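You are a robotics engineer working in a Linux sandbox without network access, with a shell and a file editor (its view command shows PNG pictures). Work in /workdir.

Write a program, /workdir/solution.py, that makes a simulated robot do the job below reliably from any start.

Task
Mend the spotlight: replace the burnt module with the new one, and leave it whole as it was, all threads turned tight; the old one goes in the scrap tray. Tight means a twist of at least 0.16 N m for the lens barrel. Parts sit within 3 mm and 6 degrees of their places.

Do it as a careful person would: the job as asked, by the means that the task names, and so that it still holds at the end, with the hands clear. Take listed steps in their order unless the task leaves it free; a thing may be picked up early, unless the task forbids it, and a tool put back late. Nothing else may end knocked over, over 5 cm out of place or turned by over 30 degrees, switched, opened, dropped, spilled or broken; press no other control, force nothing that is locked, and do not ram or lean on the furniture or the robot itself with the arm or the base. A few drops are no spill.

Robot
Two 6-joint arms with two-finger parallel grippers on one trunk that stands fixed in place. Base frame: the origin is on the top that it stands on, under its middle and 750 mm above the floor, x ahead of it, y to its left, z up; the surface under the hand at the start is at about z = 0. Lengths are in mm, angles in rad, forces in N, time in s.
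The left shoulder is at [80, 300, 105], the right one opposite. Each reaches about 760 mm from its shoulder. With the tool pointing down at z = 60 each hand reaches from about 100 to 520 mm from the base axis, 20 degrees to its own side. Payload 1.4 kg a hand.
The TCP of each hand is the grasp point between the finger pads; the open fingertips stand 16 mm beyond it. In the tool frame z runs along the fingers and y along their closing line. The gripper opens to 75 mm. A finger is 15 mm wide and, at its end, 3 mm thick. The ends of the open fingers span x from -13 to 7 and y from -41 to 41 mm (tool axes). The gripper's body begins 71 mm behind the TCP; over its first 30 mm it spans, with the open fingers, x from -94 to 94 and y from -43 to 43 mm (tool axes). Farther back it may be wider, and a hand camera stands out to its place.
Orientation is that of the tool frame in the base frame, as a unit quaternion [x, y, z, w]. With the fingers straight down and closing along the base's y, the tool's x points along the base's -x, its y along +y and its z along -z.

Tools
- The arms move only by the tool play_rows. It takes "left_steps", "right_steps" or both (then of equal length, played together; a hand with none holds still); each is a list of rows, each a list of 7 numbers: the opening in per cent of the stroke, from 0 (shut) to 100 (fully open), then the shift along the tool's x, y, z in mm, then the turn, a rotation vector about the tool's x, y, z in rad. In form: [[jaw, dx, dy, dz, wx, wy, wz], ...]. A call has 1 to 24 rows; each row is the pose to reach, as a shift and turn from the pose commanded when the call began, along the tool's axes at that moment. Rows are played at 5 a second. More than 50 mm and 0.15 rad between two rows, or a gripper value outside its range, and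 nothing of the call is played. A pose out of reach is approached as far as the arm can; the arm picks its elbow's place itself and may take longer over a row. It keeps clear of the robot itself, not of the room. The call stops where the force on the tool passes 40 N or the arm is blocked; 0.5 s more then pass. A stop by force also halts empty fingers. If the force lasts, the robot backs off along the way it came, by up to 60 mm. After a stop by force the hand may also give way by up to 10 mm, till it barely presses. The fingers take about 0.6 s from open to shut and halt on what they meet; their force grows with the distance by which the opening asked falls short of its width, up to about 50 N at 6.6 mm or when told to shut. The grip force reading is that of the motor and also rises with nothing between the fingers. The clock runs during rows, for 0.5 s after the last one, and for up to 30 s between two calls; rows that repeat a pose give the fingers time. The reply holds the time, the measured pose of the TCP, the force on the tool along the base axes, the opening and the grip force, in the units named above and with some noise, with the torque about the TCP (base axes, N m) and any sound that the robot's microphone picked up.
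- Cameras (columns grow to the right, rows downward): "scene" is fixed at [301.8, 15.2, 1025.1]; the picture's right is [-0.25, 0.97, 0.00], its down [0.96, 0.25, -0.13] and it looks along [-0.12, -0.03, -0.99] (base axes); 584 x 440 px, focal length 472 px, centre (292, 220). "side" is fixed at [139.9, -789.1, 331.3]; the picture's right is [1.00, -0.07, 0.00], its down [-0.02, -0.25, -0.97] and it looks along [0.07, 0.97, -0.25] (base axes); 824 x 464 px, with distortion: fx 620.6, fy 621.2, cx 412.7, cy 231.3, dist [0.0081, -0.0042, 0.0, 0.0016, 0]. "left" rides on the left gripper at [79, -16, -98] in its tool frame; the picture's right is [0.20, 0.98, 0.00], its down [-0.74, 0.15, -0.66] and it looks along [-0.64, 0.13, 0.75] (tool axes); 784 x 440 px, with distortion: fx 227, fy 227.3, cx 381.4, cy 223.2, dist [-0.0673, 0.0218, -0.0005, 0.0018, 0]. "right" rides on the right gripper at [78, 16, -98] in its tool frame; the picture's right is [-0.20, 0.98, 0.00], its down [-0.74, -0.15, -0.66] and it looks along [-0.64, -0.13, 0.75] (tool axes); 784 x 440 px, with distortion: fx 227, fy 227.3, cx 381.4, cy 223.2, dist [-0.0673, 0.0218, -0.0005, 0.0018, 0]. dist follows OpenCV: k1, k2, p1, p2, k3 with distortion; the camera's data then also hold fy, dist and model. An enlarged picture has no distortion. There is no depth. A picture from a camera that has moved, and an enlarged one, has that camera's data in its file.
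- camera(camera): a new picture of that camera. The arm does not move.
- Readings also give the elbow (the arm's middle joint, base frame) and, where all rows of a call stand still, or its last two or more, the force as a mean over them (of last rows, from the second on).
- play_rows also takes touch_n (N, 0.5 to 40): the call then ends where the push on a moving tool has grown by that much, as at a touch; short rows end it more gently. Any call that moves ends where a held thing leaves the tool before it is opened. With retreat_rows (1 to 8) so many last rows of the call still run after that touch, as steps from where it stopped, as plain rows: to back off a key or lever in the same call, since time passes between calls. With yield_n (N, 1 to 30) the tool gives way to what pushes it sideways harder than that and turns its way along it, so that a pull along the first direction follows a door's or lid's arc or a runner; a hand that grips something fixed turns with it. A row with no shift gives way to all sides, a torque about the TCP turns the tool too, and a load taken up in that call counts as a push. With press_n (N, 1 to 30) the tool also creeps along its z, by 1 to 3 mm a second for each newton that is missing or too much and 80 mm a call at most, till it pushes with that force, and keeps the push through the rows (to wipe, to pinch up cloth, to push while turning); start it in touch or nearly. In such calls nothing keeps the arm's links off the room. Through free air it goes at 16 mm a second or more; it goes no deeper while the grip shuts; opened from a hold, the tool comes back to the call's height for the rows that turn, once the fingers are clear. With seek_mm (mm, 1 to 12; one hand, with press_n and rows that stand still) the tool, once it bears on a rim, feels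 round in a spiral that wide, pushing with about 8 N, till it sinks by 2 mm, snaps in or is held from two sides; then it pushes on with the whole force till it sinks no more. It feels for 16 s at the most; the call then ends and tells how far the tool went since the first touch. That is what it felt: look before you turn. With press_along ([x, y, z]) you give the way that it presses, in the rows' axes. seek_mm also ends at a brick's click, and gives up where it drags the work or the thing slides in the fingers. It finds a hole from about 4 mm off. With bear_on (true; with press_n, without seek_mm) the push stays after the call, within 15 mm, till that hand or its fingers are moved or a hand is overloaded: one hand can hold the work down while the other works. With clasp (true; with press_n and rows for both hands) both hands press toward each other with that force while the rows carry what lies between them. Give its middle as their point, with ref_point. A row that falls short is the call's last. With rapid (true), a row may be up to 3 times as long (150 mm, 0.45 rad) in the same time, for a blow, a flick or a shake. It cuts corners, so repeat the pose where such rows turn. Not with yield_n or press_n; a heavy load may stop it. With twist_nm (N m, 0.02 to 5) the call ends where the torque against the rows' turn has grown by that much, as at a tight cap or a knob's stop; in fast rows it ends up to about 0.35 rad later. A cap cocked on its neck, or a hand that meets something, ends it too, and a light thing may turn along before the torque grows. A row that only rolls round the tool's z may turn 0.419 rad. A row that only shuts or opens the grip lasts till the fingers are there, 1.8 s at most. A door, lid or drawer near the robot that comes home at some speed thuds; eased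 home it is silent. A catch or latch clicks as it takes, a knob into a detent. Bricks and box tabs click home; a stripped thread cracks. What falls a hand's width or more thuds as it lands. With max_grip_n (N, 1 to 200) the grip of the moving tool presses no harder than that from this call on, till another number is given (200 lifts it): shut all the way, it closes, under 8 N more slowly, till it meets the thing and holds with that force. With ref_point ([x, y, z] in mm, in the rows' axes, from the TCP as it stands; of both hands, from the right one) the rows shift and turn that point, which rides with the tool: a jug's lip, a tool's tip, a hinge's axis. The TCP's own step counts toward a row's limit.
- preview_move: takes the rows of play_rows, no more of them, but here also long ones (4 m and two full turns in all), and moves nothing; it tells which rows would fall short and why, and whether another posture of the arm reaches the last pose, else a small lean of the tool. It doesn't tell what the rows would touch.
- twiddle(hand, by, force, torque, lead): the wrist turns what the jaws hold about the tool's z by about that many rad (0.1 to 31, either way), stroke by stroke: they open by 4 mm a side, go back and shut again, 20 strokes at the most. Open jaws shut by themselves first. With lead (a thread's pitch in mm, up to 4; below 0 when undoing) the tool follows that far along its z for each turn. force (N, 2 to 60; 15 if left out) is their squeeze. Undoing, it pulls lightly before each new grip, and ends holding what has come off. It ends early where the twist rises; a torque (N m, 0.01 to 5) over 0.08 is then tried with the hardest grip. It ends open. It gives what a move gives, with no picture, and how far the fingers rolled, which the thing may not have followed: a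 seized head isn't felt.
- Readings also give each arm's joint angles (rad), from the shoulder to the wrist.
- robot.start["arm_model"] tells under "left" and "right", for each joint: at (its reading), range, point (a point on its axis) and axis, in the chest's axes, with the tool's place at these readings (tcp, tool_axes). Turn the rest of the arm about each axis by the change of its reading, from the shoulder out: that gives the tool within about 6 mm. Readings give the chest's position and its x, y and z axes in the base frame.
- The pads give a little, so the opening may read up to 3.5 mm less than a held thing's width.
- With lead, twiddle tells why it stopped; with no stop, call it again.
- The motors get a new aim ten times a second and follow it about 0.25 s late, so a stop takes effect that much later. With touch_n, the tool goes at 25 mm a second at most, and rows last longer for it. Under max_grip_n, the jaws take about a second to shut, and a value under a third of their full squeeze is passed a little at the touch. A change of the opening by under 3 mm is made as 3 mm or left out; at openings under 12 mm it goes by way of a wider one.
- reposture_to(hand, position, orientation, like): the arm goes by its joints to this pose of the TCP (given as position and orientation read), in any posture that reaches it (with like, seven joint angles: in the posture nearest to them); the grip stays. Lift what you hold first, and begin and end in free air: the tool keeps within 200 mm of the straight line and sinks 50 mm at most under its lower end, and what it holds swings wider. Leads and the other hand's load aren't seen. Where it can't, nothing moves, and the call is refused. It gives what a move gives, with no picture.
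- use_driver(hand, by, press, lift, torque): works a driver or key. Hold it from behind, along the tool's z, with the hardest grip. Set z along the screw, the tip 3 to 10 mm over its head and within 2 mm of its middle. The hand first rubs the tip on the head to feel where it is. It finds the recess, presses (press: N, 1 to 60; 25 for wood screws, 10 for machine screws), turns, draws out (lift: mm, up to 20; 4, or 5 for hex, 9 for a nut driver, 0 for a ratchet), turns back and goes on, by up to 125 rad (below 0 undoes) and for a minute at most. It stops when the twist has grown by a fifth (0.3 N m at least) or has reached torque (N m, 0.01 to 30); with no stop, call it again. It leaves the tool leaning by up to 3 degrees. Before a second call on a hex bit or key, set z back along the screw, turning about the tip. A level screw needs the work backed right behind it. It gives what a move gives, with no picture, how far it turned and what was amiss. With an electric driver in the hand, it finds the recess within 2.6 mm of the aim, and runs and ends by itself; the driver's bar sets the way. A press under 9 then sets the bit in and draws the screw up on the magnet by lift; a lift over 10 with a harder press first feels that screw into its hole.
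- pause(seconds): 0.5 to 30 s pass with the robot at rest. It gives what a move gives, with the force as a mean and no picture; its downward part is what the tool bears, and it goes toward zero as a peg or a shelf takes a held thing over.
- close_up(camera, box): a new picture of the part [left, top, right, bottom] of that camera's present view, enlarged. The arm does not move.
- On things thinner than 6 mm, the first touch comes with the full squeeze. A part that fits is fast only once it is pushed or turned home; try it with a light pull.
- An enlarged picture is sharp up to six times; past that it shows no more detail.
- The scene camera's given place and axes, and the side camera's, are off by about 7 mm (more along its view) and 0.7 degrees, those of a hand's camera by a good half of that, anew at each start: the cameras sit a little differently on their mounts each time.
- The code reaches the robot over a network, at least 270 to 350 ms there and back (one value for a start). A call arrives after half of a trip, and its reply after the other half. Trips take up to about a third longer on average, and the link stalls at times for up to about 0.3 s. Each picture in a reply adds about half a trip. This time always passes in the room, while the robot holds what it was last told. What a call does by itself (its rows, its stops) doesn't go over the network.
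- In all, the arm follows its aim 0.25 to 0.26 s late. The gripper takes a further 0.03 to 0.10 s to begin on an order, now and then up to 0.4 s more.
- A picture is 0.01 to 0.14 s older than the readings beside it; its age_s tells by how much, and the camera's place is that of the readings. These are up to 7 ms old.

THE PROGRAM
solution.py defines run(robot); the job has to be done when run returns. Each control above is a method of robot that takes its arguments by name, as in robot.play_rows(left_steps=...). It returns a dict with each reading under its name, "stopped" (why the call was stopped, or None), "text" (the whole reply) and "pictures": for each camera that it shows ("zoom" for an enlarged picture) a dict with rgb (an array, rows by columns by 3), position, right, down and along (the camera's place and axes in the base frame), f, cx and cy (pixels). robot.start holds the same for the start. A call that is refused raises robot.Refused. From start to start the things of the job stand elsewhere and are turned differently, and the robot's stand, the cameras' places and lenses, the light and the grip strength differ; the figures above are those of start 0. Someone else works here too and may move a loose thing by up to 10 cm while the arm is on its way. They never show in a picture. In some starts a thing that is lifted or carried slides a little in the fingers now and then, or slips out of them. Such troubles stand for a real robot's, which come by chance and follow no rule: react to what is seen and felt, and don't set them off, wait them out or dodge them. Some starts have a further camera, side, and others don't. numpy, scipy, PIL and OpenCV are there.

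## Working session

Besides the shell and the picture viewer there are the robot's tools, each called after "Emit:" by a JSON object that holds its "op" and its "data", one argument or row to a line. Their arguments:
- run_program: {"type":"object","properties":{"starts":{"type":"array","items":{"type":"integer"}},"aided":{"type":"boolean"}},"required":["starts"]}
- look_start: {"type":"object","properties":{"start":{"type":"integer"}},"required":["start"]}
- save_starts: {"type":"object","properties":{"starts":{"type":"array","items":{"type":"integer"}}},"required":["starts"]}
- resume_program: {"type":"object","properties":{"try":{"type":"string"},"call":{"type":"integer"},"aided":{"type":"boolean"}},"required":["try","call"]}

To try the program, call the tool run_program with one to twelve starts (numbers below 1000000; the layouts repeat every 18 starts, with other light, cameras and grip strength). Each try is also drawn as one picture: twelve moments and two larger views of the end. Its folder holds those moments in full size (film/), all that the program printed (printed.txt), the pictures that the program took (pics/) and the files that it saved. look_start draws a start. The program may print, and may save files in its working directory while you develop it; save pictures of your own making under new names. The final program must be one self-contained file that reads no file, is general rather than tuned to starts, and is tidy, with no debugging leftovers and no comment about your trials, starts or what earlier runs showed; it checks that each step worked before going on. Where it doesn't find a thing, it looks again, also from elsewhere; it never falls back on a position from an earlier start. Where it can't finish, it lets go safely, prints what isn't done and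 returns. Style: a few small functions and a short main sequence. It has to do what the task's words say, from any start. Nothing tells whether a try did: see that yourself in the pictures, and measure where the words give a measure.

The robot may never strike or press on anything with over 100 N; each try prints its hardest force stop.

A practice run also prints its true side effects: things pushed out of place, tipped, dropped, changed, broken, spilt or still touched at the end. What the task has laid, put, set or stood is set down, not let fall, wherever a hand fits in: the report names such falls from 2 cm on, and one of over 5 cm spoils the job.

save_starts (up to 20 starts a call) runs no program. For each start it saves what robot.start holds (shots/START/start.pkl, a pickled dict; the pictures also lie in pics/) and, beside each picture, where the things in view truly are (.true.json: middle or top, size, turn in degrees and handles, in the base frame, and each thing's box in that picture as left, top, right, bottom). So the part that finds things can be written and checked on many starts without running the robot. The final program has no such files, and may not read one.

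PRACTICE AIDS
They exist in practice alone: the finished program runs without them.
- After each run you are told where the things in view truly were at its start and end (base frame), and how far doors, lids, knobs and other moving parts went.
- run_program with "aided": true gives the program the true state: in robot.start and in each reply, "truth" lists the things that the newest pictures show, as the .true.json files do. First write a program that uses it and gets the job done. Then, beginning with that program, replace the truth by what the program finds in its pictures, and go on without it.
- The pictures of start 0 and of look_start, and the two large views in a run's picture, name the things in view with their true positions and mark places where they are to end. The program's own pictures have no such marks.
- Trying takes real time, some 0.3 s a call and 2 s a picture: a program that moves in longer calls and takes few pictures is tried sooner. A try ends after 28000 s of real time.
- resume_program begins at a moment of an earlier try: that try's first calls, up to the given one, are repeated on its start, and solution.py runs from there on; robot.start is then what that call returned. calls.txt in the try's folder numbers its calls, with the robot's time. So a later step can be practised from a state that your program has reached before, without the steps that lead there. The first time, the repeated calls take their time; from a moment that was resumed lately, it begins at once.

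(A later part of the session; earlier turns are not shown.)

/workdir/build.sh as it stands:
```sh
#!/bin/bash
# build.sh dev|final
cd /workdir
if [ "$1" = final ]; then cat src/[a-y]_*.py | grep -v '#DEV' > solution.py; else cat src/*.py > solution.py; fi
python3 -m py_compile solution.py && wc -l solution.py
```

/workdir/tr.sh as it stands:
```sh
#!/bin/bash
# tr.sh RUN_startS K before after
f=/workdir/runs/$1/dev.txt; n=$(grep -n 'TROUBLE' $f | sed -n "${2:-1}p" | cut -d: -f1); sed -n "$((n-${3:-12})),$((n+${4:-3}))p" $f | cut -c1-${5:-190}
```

Emit:
{"op": "run_program", "data": {
  "starts": [176,177,178,179,180,181,182,183],
  "aided": true
}}

```text
start 176: the program ran to its end; ended at 1344 s after 595 calls; force stops 0; side effects: none; picture: runs/045_start176/film.png
truly, at the start (base frame, mm): spotlight body middle [209.0, 45.0, 41.0], turned -85.0 degrees; new module middle [230.0, -195.0, 9.0], turned 159.0 degrees; reflector cup middle [209.0, 45.0, 96.0], turned -85.0 degrees; lens barrel middle [209.0, 45.0, 91.0], turned -85.0 degrees; burnt module middle [209.0, 45.0, 83.0], turned -85.0 degrees; scrap top [305.0, 290.0, 4.0], turned -87.0 degrees; scrap tray middle [305.0, 290.0, 14.0], turned -87.0 degrees; blue tote middle [675.0, -400.0, 50.0], turned -91.0 degrees; leaflet middle [641.0, 98.0, 133.0], turned -101.0 degrees
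truly, at the end (base frame, mm): spotlight body middle [209.0, 45.0, 41.0], turned -85.0 degrees; new module middle [208.0, 45.0, 83.0], turned -85.0 degrees; reflector cup middle [208.0, 45.0, 96.0], turned -84.0 degrees; lens barrel middle [209.0, 45.0, 91.0], turned 143.0 degrees; burnt module middle [310.0, 290.0, 13.0], turned -27.0 degrees; scrap top [305.0, 290.0, 4.0], turned -87.0 degrees; scrap tray middle [305.0, 290.0, 14.0], turned -87.0 degrees; blue tote middle [675.0, -400.0, 50.0], turned -91.0 degrees
Setback: SPOILED
Setback: the lens barrel is not where it should be
Setback: the lens barrel was upside down

start 177: the program ran to its end; ended at 877 s after 402 calls; force stops 0; side effects: none; picture: runs/045_start177/film.png
truly, at the start (base frame, mm): spotlight body middle [384.0, -144.0, 41.0], turned -164.0 degrees; new module middle [241.0, -182.0, 9.0], turned 99.0 degrees; reflector cup middle [384.0, -144.0, 96.0], turned -164.0 degrees; lens barrel middle [384.0, -144.0, 91.0], turned -164.0 degrees; burnt module middle [384.0, -144.0, 83.0], turned -164.0 degrees; scrap top [305.0, 140.0, 4.0], turned -87.0 degrees; scrap tray middle [305.0, 140.0, 14.0], turned -87.0 degrees; leaflet middle [651.0, -120.0, 133.0], turned -79.0 degrees; blue tote middle [675.0, -550.0, 50.0], turned -91.0 degrees
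truly, at the end (base frame, mm): spotlight body middle [384.0, -144.0, 41.0], turned -164.0 degrees; new module middle [383.0, -144.0, 83.0], turned 16.0 degrees; reflector cup middle [383.0, -144.0, 96.0], turned -164.0 degrees; lens barrel middle [384.0, -144.0, 91.0], turned 60.0 degrees; burnt module middle [318.0, 149.0, 13.0], turned -144.0 degrees; scrap top [305.0, 140.0, 4.0], turned -87.0 degrees; scrap tray middle [305.0, 140.0, 14.0], turned -87.0 degrees; blue tote middle [675.0, -550.0, 50.0], turned -91.0 degrees
Setback: SPOILED
Setback: the lens barrel is not where it should be

start 178: the program ran to its end; ended at 1149 s after 539 calls; force stops 0; side effects: none; picture: runs/045_start178/film.png
truly, at the start (base frame, mm): spotlight body middle [359.0, 42.0, 41.0], turned -136.0 degrees; new module middle [250.0, -205.0, 9.0], turned -159.0 degrees; reflector cup middle [359.0, 42.0, 96.0], turned -136.0 degrees; lens barrel middle [359.0, 42.0, 91.0], turned -136.0 degrees; burnt module middle [359.0, 42.0, 83.0], turned -136.0 degrees; scrap top [305.0, 290.0, 4.0], turned -87.0 degrees; scrap tray middle [305.0, 290.0, 14.0], turned -87.0 degrees; blue tote middle [675.0, -400.0, 50.0], turned -91.0 degrees; leaflet middle [669.0, 31.0, 133.0], turned -100.0 degrees
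truly, at the end (base frame, mm): spotlight body middle [359.0, 42.0, 41.0], turned -136.0 degrees; new module middle [359.0, 42.0, 83.0], turned -136.0 degrees; reflector cup middle [359.0, 43.0, 96.0], turned -136.0 degrees; lens barrel middle [359.0, 42.0, 91.0], turned 147.0 degrees; burnt module middle [310.0, 290.0, 13.0], turned -99.0 degrees; scrap top [305.0, 290.0, 4.0], turned -87.0 degrees; scrap tray middle [305.0, 290.0, 14.0], turned -87.0 degrees; blue tote middle [675.0, -400.0, 50.0], turned -91.0 degrees
Setback: SPOILED
Setback: the lens barrel was upside down

start 179: the program ran to its end; ended at 1226 s after 547 calls; force stops 0; side effects: none; picture: runs/045_start179/film.png
truly, at the start (base frame, mm): spotlight body middle [286.0, 85.0, 41.0], turned -40.0 degrees; new module middle [441.0, -25.0, 9.0], turned -92.0 degrees; reflector cup middle [286.0, 85.0, 96.0], turned -40.0 degrees; lens barrel middle [286.0, 85.0, 91.0], turned -40.0 degrees; burnt module middle [286.0, 85.0, 83.0], turned -40.0 degrees; scrap top [305.0, 290.0, 4.0], turned -87.0 degrees; scrap tray middle [305.0, 290.0, 14.0], turned -87.0 degrees; blue tote middle [675.0, -400.0, 50.0], turned -91.0 degrees; leaflet middle [667.0, 32.0, 133.0], turned -90.0 degrees
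truly, at the end (base frame, mm): spotlight body middle [286.0, 85.0, 41.0], turned -40.0 degrees; new module middle [286.0, 85.0, 83.0], turned -40.0 degrees; reflector cup middle [286.0, 85.0, 96.0], turned -38.0 degrees; lens barrel middle [286.0, 85.0, 91.0], turned -74.0 degrees; burnt module middle [307.0, 293.0, 13.0], turned 20.0 degrees; scrap top [305.0, 290.0, 4.0], turned -87.0 degrees; scrap tray middle [305.0, 290.0, 14.0], turned -87.0 degrees; blue tote middle [675.0, -400.0, 50.0], turned -91.0 degrees
Setback: SPOILED
Setback: the lens barrel is not where it should be
Setback: the lens barrel is not where it should be
Setback: the lens barrel is not where it should be

start 180: the program ran to its end; ended at 1406 s after 557 calls; force stops 0; side effects: none; picture: runs/045_start180/film.png
truly, at the start (base frame, mm): spotlight body middle [235.0, 17.0, 41.0], turned -67.0 degrees; new module middle [192.0, -181.0, 9.0], turned -35.0 degrees; reflector cup middle [235.0, 17.0, 96.0], turned -67.0 degrees; lens barrel middle [235.0, 17.0, 91.0], turned -67.0 degrees; burnt module middle [235.0, 17.0, 83.0], turned -67.0 degrees; scrap top [255.0, 290.0, 4.0], turned -87.0 degrees; scrap tray middle [255.0, 290.0, 14.0], turned -87.0 degrees; blue tote middle [625.0, -400.0, 50.0], turned -91.0 degrees; leaflet middle [570.0, 91.0, 133.0], turned -76.0 degrees
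truly, at the end (base frame, mm): spotlight body middle [235.0, 17.0, 41.0], turned -67.0 degrees; new module middle [235.0, 18.0, 83.0], turned -67.0 degrees; reflector cup middle [235.0, 18.0, 96.0], turned -66.0 degrees; lens barrel middle [235.0, 17.0, 91.0], turned -152.0 degrees; burnt module middle [256.0, 294.0, 13.0], turned 80.0 degrees; scrap top [255.0, 290.0, 4.0], turned -87.0 degrees; scrap tray middle [255.0, 290.0, 14.0], turned -87.0 degrees; blue tote middle [625.0, -400.0, 50.0], turned -91.0 degrees
Setback: the left hand cannot bring the lens barrel to its place
Setback: the lens barrel is not where it should be
Setback: no hand can get at the lens barrel
Setback: the lens barrel is not where it should be
Setback: the lens barrel is not to be found
Setback: the lens barrel is not where it should be
Setback: the left arm did not get where it was sent

start 181: the program ran to its end; ended at 1479 s after 620 calls; force stops 0; side effects: none; picture: runs/045_start181/film.png
truly, at the start (base frame, mm): spotlight body middle [155.0, -66.0, 41.0], turned -50.0 degrees; new module middle [218.0, -205.0, 9.0], turned -7.0 degrees; reflector cup middle [155.0, -66.0, 96.0], turned -50.0 degrees; lens barrel middle [155.0, -66.0, 91.0], turned -50.0 degrees; burnt module middle [155.0, -66.0, 83.0], turned -50.0 degrees; scrap top [205.0, 140.0, 4.0], turned -87.0 degrees; scrap tray middle [205.0, 140.0, 14.0], turned -87.0 degrees; leaflet middle [430.0, -43.0, 133.0], turned -77.0 degrees; blue tote middle [575.0, -550.0, 50.0], turned -91.0 degrees
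truly, at the end (base frame, mm): spotlight body middle [155.0, -66.0, 41.0], turned -50.0 degrees; new module middle [155.0, -66.0, 83.0], turned 130.0 degrees; reflector cup middle [154.0, -65.0, 96.0], turned -65.0 degrees; lens barrel middle [155.0, -66.0, 91.0], turned 74.0 degrees; burnt module middle [210.0, 135.0, 13.0], turned -46.0 degrees; scrap top [205.0, 140.0, 4.0], turned -87.0 degrees; blue tote middle [575.0, -550.0, 50.0], turned -91.0 degrees; scrap tray middle [205.0, 140.0, 14.0], turned -87.0 degrees
Setback: SPOILED
Setback: the lens barrel is not where it should be
Setback: the lens barrel is not where it should be
Setback: no hand can get at the lens barrel
Setback: the lens barrel was upside down
Setback: the lens barrel was upside down

start 182: the program ran to its end; ended at 913 s after 456 calls; force stops 0; side effects: none; picture: runs/045_start182/film.png
truly, at the start (base frame, mm): spotlight body middle [363.0, -54.0, 41.0], turned -63.0 degrees; new module middle [355.0, -259.0, 9.0], turned -86.0 degrees; reflector cup middle [363.0, -54.0, 96.0], turned -63.0 degrees; lens barrel middle [363.0, -54.0, 91.0], turned -63.0 degrees; burnt module middle [363.0, -54.0, 83.0], turned -63.0 degrees; scrap top [305.0, 140.0, 4.0], turned -87.0 degrees; scrap tray middle [305.0, 140.0, 14.0], turned -87.0 degrees; leaflet middle [612.0, -120.0, 133.0], turned -93.0 degrees; blue tote middle [675.0, -550.0, 50.0], turned -91.0 degrees
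truly, at the end (base frame, mm): spotlight body middle [363.0, -54.0, 41.0], turned -63.0 degrees; new module middle [362.0, -54.0, 83.0], turned -63.0 degrees; reflector cup middle [362.0, -54.0, 96.0], turned -65.0 degrees; lens barrel middle [363.0, -54.0, 91.0], turned 24.0 degrees; burnt module middle [304.0, 141.0, 13.0], turned -47.0 degrees; scrap top [305.0, 140.0, 4.0], turned -87.0 degrees; scrap tray middle [305.0, 140.0, 14.0], turned -87.0 degrees; blue tote middle [675.0, -550.0, 50.0], turned -91.0 degrees
Setback: SPOILED

start 183: the program ran to its end; ended at 372 s after 148 calls; force stops 0; side effects: ps barrel is still touched; picture: runs/045_start183/film.png
truly, at the start (base frame, mm): spotlight body middle [207.0, -152.0, 41.0], turned -27.0 degrees; new module middle [221.0, 116.0, 9.0], turned -40.0 degrees; reflector cup middle [206.0, -152.0, 96.0], turned -27.0 degrees; lens barrel middle [207.0, -152.0, 91.0], turned -27.0 degrees; burnt module middle [207.0, -152.0, 83.0], turned -27.0 degrees; scrap top [205.0, 240.0, 4.0], turned -87.0 degrees; scrap tray middle [205.0, 240.0, 14.0], turned -87.0 degrees; blue tote middle [575.0, -450.0, 50.0], turned -91.0 degrees; leaflet middle [569.0, -62.0, 133.0], turned -93.0 degrees
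truly, at the end (base frame, mm): spotlight body middle [207.0, -152.0, 41.0], turned -27.0 degrees; new module middle [221.0, 116.0, 9.0], turned -40.0 degrees; reflector cup middle [206.0, -153.0, 96.0], turned -29.0 degrees; lens barrel middle [277.0, -39.0, 104.0], turned 54.0 degrees; burnt module middle [206.0, -153.0, 83.0], turned -27.0 degrees; scrap top [205.0, 240.0, 4.0], turned -87.0 degrees; scrap tray middle [205.0, 240.0, 14.0], turned -87.0 degrees; leaflet middle [569.0, -62.0, 133.0], turned -93.0 degrees
Setback: SPOILED
Setback: the lens barrel is not where it should be
Setback: the right arm did not get where it was sent
Setback: the right arm did not get where it was sent
Setback: the right arm did not get where it was sent
Setback: the right arm did not get where it was sent
Setback: the right arm did not get where it was sent
Setback: the right arm did not get where it was sent
Not done: _spoil lens barrel, _spoil reflector cup, scrap burnt module, put_on new module, put_on reflector cup, screw_on lens barrel, scrap burnt module
```

```bash
cd /workdir && ./tr.sh 045_start183 2 5 12 360; echo; ./tr.sh 045_start180 7 3 0 360; g(){ echo "=== $1"; sed -n '/SPOIL/,$p' runs/045_start$1/dev.txt | grep -E "(see|plan) lens barrel|TROUBLE|newcomer|upturned" | grep -B${2:-2} "not where" | grep -v '^--' | head -${3:-24} | cut -c1-150; }; g 176 3; g 177 3; g 179 3; g 181 3
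```

```text
[34 294s]    play r 2  p [ 330.6 -210.7   28.4] lag [ 0.1 -0.6 -1.3] [-0.8 -0.2  0.1] F [-0.1, -0.4, 0.1] Mz -0.01 open 74.5
[34 296s]    play r 2 {'max_grip_n': 25} p [ 330.4 -210.4   28.4] lag [ 0.3 -0.9 -1.3] [-0.8 -0.2  0.1] F [-0.3, 0.0, 0.5] Mz 0.04 open 53.2
[34 299s]    play r 9  p [ 328.  -211.2   84.8] lag [2.4 0.8 6.8] [-0.1 -0.9  0.2] F [0.5, -0.7, -1.5] Mz 0.0 open 53.2
[35 299s] see lens barrel 0.39 [  2.6 -14.3  -4.8] [ 0.8  0.4 -0.7]  TRUE [334.0, -232.0] yaw -157.0 tilt 90 z 45.0
[36 299s] see lens barrel 0.62 [ -0.4 -16.7 -17.4] [ 8.9  4.6 -0.5]  TRUE [334.0, -232.0] yaw -157.0 tilt 90 z 45.0
[36 299s] TROUBLE the lens barrel is not where it should be
[36 319s]    play r 24  p [ 296.4 -402.3  183.6] lag [ 2.3 -1.1  5.2] [-0.7 -0.6  0.4] F [-2.1, 1.1, -3.3] Mz -0.02 open 53.2
[36 322s]    play r 9  p [ 259.6 -469.4  158.1] lag [-0.6  1.8  1.9] [0.  0.3 0.3] F [-0.1, 0.8, -1.0] Mz 0.0 open 53.2
[36 322s] find body 0.8441748 [ 200. -154.]
[36 322s] find tray 57.575195 [199.25 232.67   0.  ]
[36 322s] find new module 1.9045221 [214. 112.   0.] [210.43 201.02 168.96] next 0.33485836
[36 329s]    play r 24  p [271.1 -21.1 165.7] lag [-0.6  1.1 -6.5] [-1.  -0.1 -0.3] F [0.9, 0.7, 0.0] Mz 0.02 open 53.2
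[36 330s]    play r 3  p [271.2 -19.7 103.9] lag [-0.7 -0.3 -3.9] [-0.9 -0.2 -0.3] F [-0.1, 0.3, -0.6] Mz -0.02 open 53.2
[36 336s]    play r 24  p [287.4 -29.4 102.8] lag [ 0.5 -1.2 -5. ] [-1.6 -1.   0. ] F [0.3, -1.0, -0.4] Mz 0.02 open 53.2
[36 337s]    play r 3  p [287.5 -29.6 100.8] lag [ 0.4 -1.  -4.5] [-1.9 -1.   0.1] F [0.1, -0.9, -1.9] Mz 0.02 open 53.2
[37 337s] see lens barrel 0.38 [  4.2   5.2 -15.7] [ 0.5 -3.7 -1. ]  TRUE [289.0, -46.0] yaw 81.0 tilt 149 z 48.0
[38 337s] see lens barrel 0.64 [ 24.4 -13.3  -6.7] [-18.1 -28.8   2.6]  TRUE [289.0, -46.0] yaw 81.0 tilt 149 z 48.0
[38 337s]    miss [-23.4  11.1   1.5] [16.3 27.8 -2.8]

[125 1094s] find burnt module 1.5182453 [262. 298.   0.] [67.83 49.04 33.57] next 0.3098459
[125 1100s]    play l 24  p [366.6 125.5 102.3] lag [-0.2 -0.3 -2.6] [ 0.6 -0.3 -0.2] F [0.0, 0.8, 0.1] Mz -0.02 open 53.4
[125 1106s]    play l 24  p [372.4 145.5  97.4] lag [-0.6  0.5 -1.7] [13.2 -4.3  0.5] F [-0.2, -0.2, -0.4] Mz 0.03 open 53.4 left hand out of reach, approached as far as the arm can: row 23 (row 23: joint 4 at its end (1 is at the shoulder); short by 1.0 mm and 0.105 rad)
[125 1106s] TROUBLE the left arm did not get where it was sent
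=== 176
[90 663s] see lens barrel 0.79 [ 0.6 -0.9  1.5] [-0.4 -0.4 -0.3]  
[90 663s] plan lens barrel [(0.68, 'right', 39, 38), (0.66, 'right', 54, 38), (0.66, 'right', 24, 38)]
[91 669s] see lens barrel 0.60 [-0.5 -0.3 -0.2] [-1.1  2.6 -0.1]  
[91 669s] TROUBLE the lens barrel is not where it should be
=== 177
[38 326s] see lens barrel 0.75 [-0.1  1.4 -0.1] [ 0.8 -0.   0.5]  TRUE [416.0, -282.0] yaw -1.0 tilt 90 z -11.0
[39 336s] see lens barrel 0.45 [ 1.5 16.  -4.1] [-1.  -0.1  1.3]  TRUE [415.0, -282.0] yaw -10.0 tilt 90 z 41.0
[40 336s] see lens barrel 0.55 [ 0.1 11.7  0.1] [ 1.1 -0.2  2.4]  TRUE [415.0, -282.0] yaw -10.0 tilt 90 z 42.0
[40 336s] TROUBLE the lens barrel is not where it should be
=== 179
[37 313s] see lens barrel 0.76 [-1.1 -0.8  0.6] [ 0.2 -0.  -0.1]  TRUE [431.0, 156.0] yaw -18.0 tilt 90 z -11.0
[38 323s] see lens barrel 0.43 [-0.3  6.6 -6.1] [-1.7  0.7  1.8]  TRUE [431.0, 155.0] yaw -28.0 tilt 90 z 39.0
[39 323s] see lens barrel 0.63 [  1.7  16.5 -19.1] [-9.8  5.4 -0.9]  TRUE [431.0, 155.0] yaw -28.0 tilt 90 z 39.0
[39 323s] TROUBLE the lens barrel is not where it should be
[120 812s] see lens barrel 0.64 [ -0.4  15.5 -16.3] [-8.9  4.7  0.2]  TRUE [421.0, 155.0] yaw -24.0 tilt 90 z 43.0
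[121 837s] see lens barrel 0.59 [ 1.7  2.7 -7.6] [ 0.1 -0.2  0. ]  TRUE [434.0, 158.0] yaw -45.0 tilt 32 z 62.0
[122 837s] see lens barrel 0.62 [-1.4  3.4 -7.6] [0.5 3.  1.5]  TRUE [434.0, 158.0] yaw -45.0 tilt 32 z 62.0
[122 837s] TROUBLE the lens barrel is not where it should be
[123 867s] see lens barrel 0.72 [  2.8  -1.7 -12.5] [-1.6  0.1 -0.5]  TRUE [293.0, -97.0] yaw -87.0 tilt 31 z 56.0
[124 872s] see lens barrel 0.56 [-0.   0.1 -0. ] [0.1 0.  0. ]  TRUE [292.0, -96.0] yaw -86.0 tilt 30 z 70.0
[125 872s] see lens barrel 0.61 [-0.2  0.4 -0. ] [0.4 0.2 0.2]  TRUE [292.0, -96.0] yaw -86.0 tilt 30 z 70.0
[125 872s] TROUBLE the lens barrel is not where it should be
=== 181
[87 615s] see lens barrel 0.73 [ 0.7  0.3 -1.2] [-0.2  0.9  0.2]  TRUE [341.0, 253.0] yaw -163.0 tilt 179 z 50.0
[88 628s] see lens barrel 0.62 [-0.2 -0.1  0.1] [ 0. -0.  0.]  TRUE [342.0, 253.0] yaw -163.0 tilt 179 z 0.0
[89 628s] see lens barrel 0.58 [-1.5 -0.9  0.8] [ 0.5  1.8 -0.9]  TRUE [342.0, 253.0] yaw -163.0 tilt 179 z 0.0
[89 628s] TROUBLE the lens barrel is not where it should be
[91 649s] see lens barrel 0.73 [-0.1  0.1  0. ] [ 0.   0.  -1.1]  TRUE [206.0, 26.0] yaw 85.0 tilt 178 z 45.0
[92 661s] see lens barrel 0.62 [0.1 0.6 1.3] [-1.1  0.1 -0. ]  TRUE [206.0, 27.0] yaw 84.0 tilt 178 z 0.0
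[93 661s] see lens barrel 0.60 [ 0.9 -0.7  0.8] [-1.3 -0.4 -0. ]  TRUE [206.0, 27.0] yaw 84.0 tilt 178 z 0.0
[93 661s] TROUBLE the lens barrel is not where it should be
```

```bash
cd /workdir && ./build.sh dev && wc -l solution.py && ls && cat src/e_job.py
```

```text
1386 solution.py
1386 solution.py
__pycache__
body.py
build.sh
dev.txt
e10.py
e11.py
e12.py
e13.py
e14.py
e15.py
e16.py
e17.py
e18.py
e19.py
e20.py
e21.py
e5.py
e6.py
e7.py
e8.py
e9.py
ed.py
exp_tail.py
geo.py
kin.py
lib1.py
models.py
mont.py
old
pics
rep.sh
res.sh
runs
s1.py
s10.py
s11.py
s12.py
s13.py
s14.py
s15.py
s16.py
s17.py
s18.py
s19.py
s2.py
s20.py
s21.py
s22.py
s23.py
s3.py
s4.py
s5.py
s6.py
s7.py
s8.py
s9.py
shots
slips.py
solution.py
src
start0
t8.py
t_back.py
t_bore.py
t_slid.py
t_up.py
tools.py
tr.sh
trk.py
v
x1.py
x2.py
x3.py
x3a.py
# ---------------------------------------------------------------- the work

class Job(Bench):
    def use(self, arm):
        """Bring an arm into service, with the other one out of its way."""
        if self.arm not in (None, arm):
            self.rest(self.arm)
        self.arm = arm
        for swing in (0.7, 0.3, 1.1, 0.0):
            if not arm.calibrated:
                self.rest(arm, swing)
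                arm.open()
                arm.calibrate()
        if not arm.calibrated:
            raise Trouble(f"the {arm.side} camera does not show the fingers clearly")

    def place_of(self, part):
        return self.arm.where() @ self.grasp if part is self.held else part.pose

    def screens(self, but=None):
        """The fingers and what they hold, as cylinders in the camera's frame."""
        screens, part = self.arm.finger_screens(), self.held
        if part and part is not but:
            screens.append((inv(self.arm.mount) @ self.grasp, part.radius + 1.5, -1, part.height))
        return screens

    def spotlight_shape(self, eye):
        edges = body_shape(eye)
        for part in self.stack:
            edges = past(edges, eye, part.radius + 1.5, part.seat + 0.5, part.seat + part.height + 4)
        return edges

    def fix(self, shot=None, span=0.25):
        """Teach the arm where it is, from the spotlight's body."""
        arm, body = self.arm, self.body
        if shot is None:
            shot = arm.picture(apply(body.pose, np.vstack([body.hull, rim(85, 25)[:, :3]])), 38)
        places = [body.pose] + [body.pose @ upright(step) for step in rim(25, 0, n=6)[:, :3]]
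        T, share = shot.find_any(inv(shot.pose) @ places, self.spotlight_shape, span, self.screens(), 80)
        true_pose = body.pose @ inv(arm.mount @ T)
        surprise = gap(true_pose, arm.where())
        dev_draw(T)  #DEV
        dev('fix %.2f' % share, fmt(surprise))  #DEV
        if share < 0.55 or norm(surprise[:3]) > 60 or norm(surprise[3:]) > 0.2:
            raise Trouble("the spotlight is not where it was")
        arm.learn(true_pose)

    def mishaps(self, part):
        """Other poses that a part may have taken: slid and tipped in the fingers, or fallen over."""
        if part is self.held:
            slid = [upright(-share * part.height * UP) @ self.place_of(part) for share in (0.25, 0.5)]
            return slid + [self.arm.where() @ pose(rot([0, tip, 0]), 6 * UP) @ self.grasp
                           for tip in (0.2, -0.2, 0.45, -0.45)]
        if self.lost_at is None:
            return []
        ways = [(0.38, part.height / 2 + 6, heading) for heading in np.arange(8) * np.pi / 4]
        if part in self.tubes and part.pose[2, 3] < 10:
            ways += [(np.pi / 2, part.radius, heading) for heading in np.arange(-2.5, 3) * np.pi / 6]
        return [upright(part.pose[:3, 3] + rise * UP, heading) @ pose(rot([0, -tilt, 0]))
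                @ upright(-part.height / 2 * UP) for tilt, rise, heading in ways]

    def measure(self, shot, part, span):
        """Fit a part to a picture; give its pose and the share of its edges that were met."""
        screens, camera = self.screens(but=part), self.arm.where() @ self.arm.mount
        guesses = inv(camera) @ ([self.place_of(part)] + self.mishaps(part))
        reach = 20 if part is self.held else 55
        T, share = shot.find_any(guesses, part.shape, span, screens, reach)
        if part not in self.tubes:
            T = shot.spin(T, holes_shape, np.radians(np.arange(-90, 90, 4)))
            T, share = shot.fit(T, part.shape, screens, widths=(8, 5, 3, 2, 2))
        elif part.fallen and share <= GOOD_FIT and not self.on_body(self.place_of(part)):
            other, plain = shot.find_any(guesses, part.plain_shape, span, screens, reach)
            T, share = max((T, share), (other, 0.88 * plain), key=itemgetter(1))    # plain fits come easy
        dev_draw(T)  #DEV
        return camera @ T, share

    def observe(self, part, spans=(0.04, 0.2)):
        """Measure a part's pose; over the spotlight, measure the spotlight in the same picture."""
        arm, points = self.arm, apply(self.place_of(part), part.hull)
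        on_body = self.on_body(self.place_of(part))
        if part is self.held and not arm.holds(part):
            raise Trouble(f"the {part.name} is no longer in the fingers")
        if on_body:
            points = np.vstack([points, apply(self.body.pose, rim(39, 59)[:, :3])])
        for span in spans:
            shot = arm.picture(points, 200 * span)
            if on_body:
                self.fix(shot, span)
            seen, share = self.measure(shot, part, span)
            dev('see %s %.2f' % (part.name, share), fmt(gap(seen, self.place_of(part))), 'at ' + fmt(gap(seen, at_height(self.body.pose, 0))) if on_body else '', dev_truth(part.name))  #DEV
            sunk = on_body and seen[2, 3] < part.seat - 6
            if share > (0.7 if span < 0.1 else 0.63) and not sunk:
                part.pose = seen
                if part is self.held:
                    self.grasp = inv(arm.where()) @ seen
                return shot
        if part in self.loose + self.stack[-1:]:
            self.lose(part, part.pose)
        raise Trouble(f"the {part.name} is not where it should be")

    def hover(self, part, way=None):
        """Bring the open hand over a part, above all loose things, and look at it."""
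        hull = apply(part.pose, part.hull)
        point = np.r_[hull[:, :2].mean(0), max(*hull[:, 2], self.barrel.height - 6) + FINGER_REACH + 18]
        arm, heading, lean = way or self.lookout(point)
        self.use(arm)
        arm.open(2 * part.radius + 22)
        arm.travel(hand_pose(point, heading, lean), self.clear_height())
        if self.on_body(part.pose):
            self.fix()
        self.observe(part, (0.2,))

    def reach_for(self, part, arm, heading, lean):
        """Bring the open fingers round a part, looking at it on the way."""
        self.hover(part, (arm, heading, lean))
        goal = lambda rise: hand_pose(apply(part.pose, part.grip_z * UP) + rise * UP, heading, lean)
        for rise in (part.height - part.grip_z + FINGER_REACH + 6, 4):
            arm.shift(gap(goal(rise), arm.where()), 4)
            self.observe(part)
        arm.creep(goal(0), 1.5, 1.3)
        arm.shift(gap(arm.reading, arm.command) / 2)    # unstrained joints stay put as the fingers shut

    def grip(self, part):
        self.arm.shut(part.grip_n)
        if not self.arm.holds(part):
            raise Trouble(f"the fingers did not close on the {part.name}")

    def lift(self, part):
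        """Raise the gripped part straight up and see that it came along.
        One that hangs by the fingertips is put back on the table for a better grip."""
        arm, origin = self.arm, part.pose
        z = self.clear_height(part) if part in self.stack else origin[2, 3] + part.grip_z + 25
        (self.stack if part in self.stack else self.loose).remove(part)
        self.held, self.grasp = part, inv(arm.where()) @ origin
        arm.play(arm.line(arm.command, arm.aim(at_height(arm.where(), z)), 8))
        self.observe(part)
        if inv(self.grasp)[2, 3] > part.grip_z + 10 and origin[2, 3] < 10:
            self.lower(origin, part.pose[2, 3], 9)
            raise Trouble(f"the {part.name} slid in the fingers")

    def take(self, part, target=None, keyed=False, leans=LEANS):
        """Pick a part up, in a way that suits putting it at the target."""
        if keyed:
            place = part.pose[:3, 3]
            self.hover(part, self.plan(part, target))
            part.pose = upright(place, yaw_of(part.pose))
        self.reach_for(part, *self.plan(part, target, keyed, leans))
        self.grip(part)
        self.lift(part)

    def carry(self, place, z, keyed=False):
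        """Carry the held part to a height over a place; give the pose that it is to have there.
        That is upright, as far as the hand can make up for its tipping in the fingers."""
        arm, part, hand = self.arm, self.held, inv(self.grasp)
        height, turned = self.clear_height(part), yaw_of(place) + yaw_of(hand)
        needed = np.arctan2(-hand[2, 0], -hand[2, 2])
        lean = np.clip(needed, 0.12, FAR_FORWARD)
        if needed < -0.6:    # the hand can lean back only when it is low
            over = place[:3, 3] + 100 * UP
            arm.travel(hand_pose(over, self.best_heading(arm, over, LEANS[0], height)[1], LEANS[0]), height)
            lean, height = FAR_BACK, over[2]
        tipped = pose(rot((needed - lean) * hand[:3, 1]))
        tipped = at_height(tipped, -part.lowest(tipped)[2])
        ease, heading = self.best_heading(arm, place[:3, 3] + (tipped @ hand)[2, 3] * UP, lean, height,
                                          (turned, turned + np.pi) if keyed else None)
        if ease <= 0:
            raise Trouble(f"the {arm.side} hand cannot bring the {part.name} to its place")
        goal = upright(place[:3, 3], heading - yaw_of(hand)) @ tipped
        arm.travel(at_height(goal, z + tipped[2, 3]) @ hand, height)
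        return goal

    def steer(self, goal, tolerance):
        """Bring the held part to a pose in free air."""
        for _ in range(4):
            self.observe(self.held)
            miss = gap(goal, self.held.pose)
            dev('   miss', fmt(miss))  #DEV
            if norm(miss[:2]) < tolerance and abs(miss[2]) < 3 + tolerance and norm(miss[3:]) < 0.03:
                return
            self.arm.creep(goal @ inv(self.grasp), 0.8 * tolerance, 2.5 + tolerance)

    def lower(self, goal, above, tolerance):
        """Lower the held part from a height until it rests at the goal, and let go of it there."""
        arm, part = self.arm, self.held
        for _ in range(5):
            self.steer(at_height(goal, above), tolerance)
            touched = arm.shift((goal[2, 3] - part.pose[2, 3] - 35) * UP, 3, touch_n=5)
            self.observe(part)
            if touched and part.pose[2, 3] < goal[2, 3] + 1 + 1.6 * tolerance:
                break
            arm.shift((above - part.pose[2, 3]) * UP, 8)
        else:
            raise Trouble(f"the {part.name} does not come to rest at its place")
        self.let_go()

    def let_go(self):
        """Open the fingers, draw them up clear of the part, and see that it stays."""
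        arm, part, self.held = self.arm, self.held, None
        part.pose = part.settled(part.pose)
        (self.stack if self.on_body(part.pose) else self.loose).append(part)
        arm.open(2 * part.radius + 16)
        arm.shift((part.height - part.grip_z + FINGER_REACH + 12) * UP)
        self.observe(part)

    def set_down(self, place):
        goal = self.carry(place, 48)
        self.lower(goal, 48 + goal[2, 3] - place[2, 3], 9)

    def upturned(self, tube):
        """The barrel's open end is black, unlike its lens.
        The cup's underside is an even grey, unlike its mottled mirror."""
        self.hover(tube)
        shot = self.observe(tube)
        ring = apply(inv(shot.pose) @ tube.pose, rim(15.5, tube.height)[:, :3])
        greys = shot.sample(shot.pixels(ring)[None]).mean(-1)
        dev('upturned', abs(np.diff(np.log(greys + 5))).mean(), greys.mean() / shot.image.mean())  #DEV
        if tube is self.barrel:
            return greys.mean() < 0.2 * shot.image.mean()
        return abs(np.diff(np.log(greys + 5))).mean() < 0.04

    def turn_over(self, tube):
        """Right a tube in the open, by two quarter turns from new grips.
        The hand tips it most of the way each time, and its weight does the rest."""
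        self.take(tube)
        place = self.free_spot([self.arm])
        self.set_down(place)
        self.take(tube, leans=[FAR_FORWARD])
        self.grasp = tube.end_for_end(self.grasp)
        self.set_down(place)
        self.take(tube)
        self.set_down(place)

    def sweep(self, lean):
        """The headings between which the hand can turn the barrel: up to 110 degrees apart."""
        arm, barrel = self.arm, self.barrel
        point, height = barrel.pose[:3, 3] + barrel.grip_z * UP, self.clear_height(barrel)
        headings = arm.bearing(barrel.pose) + 0.16 * np.arange(-9, 10)
        easy = [self.ease(arm, point, heading, lean, height) > 0.3 for heading in headings]
        spans = [(b - a - 0.1 * abs(a + b - 18), headings[a], headings[b])
                 for a in range(19) for b in range(a + 2, min(a + 13, 19)) if all(easy[a:b + 1])]
        if not spans:
            raise Trouble("there is no room to turn the lens barrel")
        return max(spans)[1:]

    def stroke(self, start, end, lean, rise, turn=0.12, **options):
        """Turn the hand about the spotlight's axis, at the height of the barrel's grip."""
        arm, barrel = self.arm, self.barrel
        point = self.body.pose[:3, 3] + (barrel.pose[2, 3] + barrel.grip_z) * UP
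        commands = [arm.aim(hand_pose(point + rise * t * UP, start + (end - start) * t, lean))
                    for t in np.linspace(0, 1, int(abs(end - start) / turn) + 2)[1:]]
        return arm.play(commands + commands[-1:], **options)

    def strokes(self, way):
        """Undo (1) or do up (-1) the barrel. After each stroke, tell whether it ran up tight."""
        barrel = self.barrel
        arm, _, lean = self.plan(barrel)
        self.use(arm)
        start, end = self.sweep(lean)[::way]
        dev('sweep', np.degrees([start, end]))  #DEV
        for heading in ((start + end) / 2, end):
            arm.travel(hand_pose(self.body.pose[:3, 3] + 155 * UP, heading, lean), 155)
            self.fix()
        self.reach_for(barrel, arm, start, lean)
        rise = PITCH * (end - start) / (2 * np.pi)
        for _ in range(int(5 * PITCH / max(abs(rise), 0.1))):
            self.grip(barrel)
            if way > 0:
                stopped = self.stroke(start, end, lean, rise)
            else:
                turn = 0.12 if barrel.pose[2, 3] > barrel.seat + 1.5 else 0.03
                stopped = self.stroke(start, end, lean, rise - 2, turn, twist_nm=TIGHT - 0.05)
            self.observe(barrel)
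            yield stopped
            arm.open()
            self.stroke(yaw_of(arm.where()), start, lean, 0)
        raise Trouble("the lens barrel's thread does not come to its end")

    def unscrew(self):
        """Undo the barrel until it follows a light pull, and lift it off."""
        barrel = self.barrel
        for _ in self.strokes(1):
            if barrel.pose[2, 3] > THREAD_TOP - 1:
                self.arm.shift(9 * UP)
                self.observe(barrel)
                if barrel.pose[2, 3] > THREAD_TOP + 1.5:
                    return self.lift(barrel)
                self.arm.shift(-9 * UP)

    def resists(self):
        """Twist the gripped barrel on in small steps: does it stand the twist that counts as tight?"""
        for _ in range(12):
            self.arm.shift(np.r_[0, 0, 0, -0.02 * UP])
            if self.arm.twist > TIGHT:
                return True
        return False

    def find_pins(self):
        """Turn the frame of the square body so that its x axis runs through the pins."""
        body, point = self.body, self.body.pose[:3, 3] + 115 * UP
        arm, heading, lean = self.lookout(point)
        self.use(arm)
        arm.travel(hand_pose(point, heading, lean), self.clear_height())
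        self.fix()
        shot = arm.picture(apply(body.pose, rim(24, 77)[:, :3]))
        body.pose = shot.pose @ shot.spin(inv(shot.pose) @ body.pose, pins_shape, (0, np.pi / 2))

    # The steps. Each may be begun again from whatever state a setback has left.

    def take_off(self, part):
        if part in self.stack:
            self.unscrew() if part is self.barrel else self.take(part)
            self.set_down(self.free_spot([self.arm]))

    def scrap(self, part):
        if part in self.stack or not self.in_tray[cell_of(part.pose)]:
            self.take(part, self.tray.pose)
            self.carry(self.tray.pose, 95)
            floor = find_tray(self.arm.picture(apply(self.tray.pose, rim(140, 20)[:, :3])))
            if floor is None:
                raise Trouble("the scrap tray is not where it was")
            self.set_down(floor)

    def seat_of(self, part):
        return at_height(self.body.pose, THREAD_TOP if part is self.barrel else part.seat)

    def sits(self, part):
        return norm(gap(part.pose, self.seat_of(part))[:3]) < 2.5

    def put_on(self, part):
        self.take_off(part)
        under, keyed = {self.cup: self.new, self.barrel: self.cup}.get(part), part is self.new
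        if under and self.setbacks:
            self.hover(under)
        if under and not self.sits(under):
            self.put_on(under)
        if keyed:
            self.find_pins()
        elif part.fallen and self.upturned(part):
            self.turn_over(part)
            raise Trouble(f"the {part.name} was upside down")
        self.take(part, self.seat_of(part), keyed)
        goal = self.carry(self.seat_of(part), self.top() + 4 + part.height / 2, keyed)
        self.fix()
        self.lower(goal, self.top() + 6, 0.6)
        if not self.sits(part):
            raise Trouble(f"the {part.name} does not sit right")

    def screw_on(self, barrel):
        self.put_on(barrel)
        for stopped in self.strokes(-1):
            if stopped and barrel.pose[2, 3] < barrel.seat + 1 and self.resists():
                return self.arm.open()

    # Setbacks

    def recover(self):
        """See whether the hand still holds its part, and let go of anything else."""
        arm, part = self.arm, self.held
        if arm:
            arm.note(self.robot.pause(seconds=1))
            if part and not arm.holds(part):
                self.lose(part, self.place_of(part))
            if not self.held:
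                arm.open(arm.opening + 16)
                self.rest(arm)
                arm.forget()

    def landings(self, part):
        """Where a part may have come down: on the table, on the spotlight, or on its foot plate."""
        part.pose = upright(self.lost_at)
        sightings = self.sightings(find_part, part, self.taken)
        yield next(sightings)
        yield self.seat_of(part)
        yield find_newcomer(self.scene, self.was_bare & ~self.taken, self.lost_at)
        for x, y in ((50, 50), (50, -50), (-50, -50), (-50, 50)):
            yield self.body.pose @ upright([x, y, PLATE_TOP])
        yield from sightings

    def seek(self, part):
        """Find a missing part, and pick it up if it has tipped or has landed on the foot plate."""
        for place in self.landings(part):
            if place is not None:
                part.pose = place
                with suppress(Trouble):
                    if not (part is self.burnt and self.in_tray[cell_of(place)]):
                        self.hover(part)
                    break
        else:
            raise Trouble(f"the {part.name} is not to be found")
        self.lost_at = None
        on_plate = not self.on_body(part.pose) and square_reach(part.pose[:3, 3], self.body.pose) < 70
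        if not self.on_body(part.pose):
            self.loose.append(self.stack.pop())
        self.clutter = self.clutter[norm(self.clutter[:, :2] - place[:2, 3], axis=1) > 55]
        if on_plate or tilt_of(part.pose) > 0.15:
            self.take(part)

    def make_room(self, part):
        """Move away what lies so close to a part that it may hinder the hand."""
        for other in [other for other in self.loose if other is not part]:
            if norm(gap(other.pose, part.pose)[:2]) < 100 and not self.in_tray[cell_of(other.pose)]:
                self.take(other)
                self.set_down(self.free_spot([self.arm]))

    def take_stock(self):
        """Empty the hand, and make sure where everything is."""
        if not self.held or self.setbacks > 1:
            self.survey()
        while self.held or self.lost_at is not None:
            if not self.held:
                self.seek(self.stack[-1])
            if self.held:
                self.set_down(self.free_spot([self.arm] if self.setbacks > 2 else self.arms))
            self.survey()

    def attempt(self, step, part):
        """Do a step, over again after each setback; tell whether it worked in the end."""
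        dev('STEP', step.__name__, part.name)  #DEV
        for self.setbacks in range(8):
            try:
                if self.setbacks:
                    self.recover()
                self.take_stock()
                if self.setbacks > 1:
                    self.make_room(part)
                step(part)
                return True
            except (Trouble, self.robot.Refused) as trouble:
                dev('TROUBLE', trouble)  #DEV
                print(f"Setback: {trouble}")
        return False

    def give_up(self):
        """Take the arm aside, and there put down what it may still hold."""
        with suppress(Trouble, self.robot.Refused):
            self.recover()
            if self.held:
                self.rest(self.arm)
            if self.held and self.arm.shift(-180 * UP, 4, touch_n=5):
                self.arm.open()
                self.arm.shift(80 * UP)


def run(robot):
    job = Job(robot)
    steps = [(job.take_off, job.barrel), (job.take_off, job.cup), (job.scrap, job.burnt),
             (job.put_on, job.new), (job.put_on, job.cup), (job.screw_on, job.barrel),
             (job.scrap, job.burnt)]    # the last step only makes sure of it
    while steps and job.attempt(*steps[0]):
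        steps.pop(0)
    if steps:
        job.give_up()
        print("Not done:", ", ".join(f"{step.__name__} {part.name}" for step, part in steps))
```

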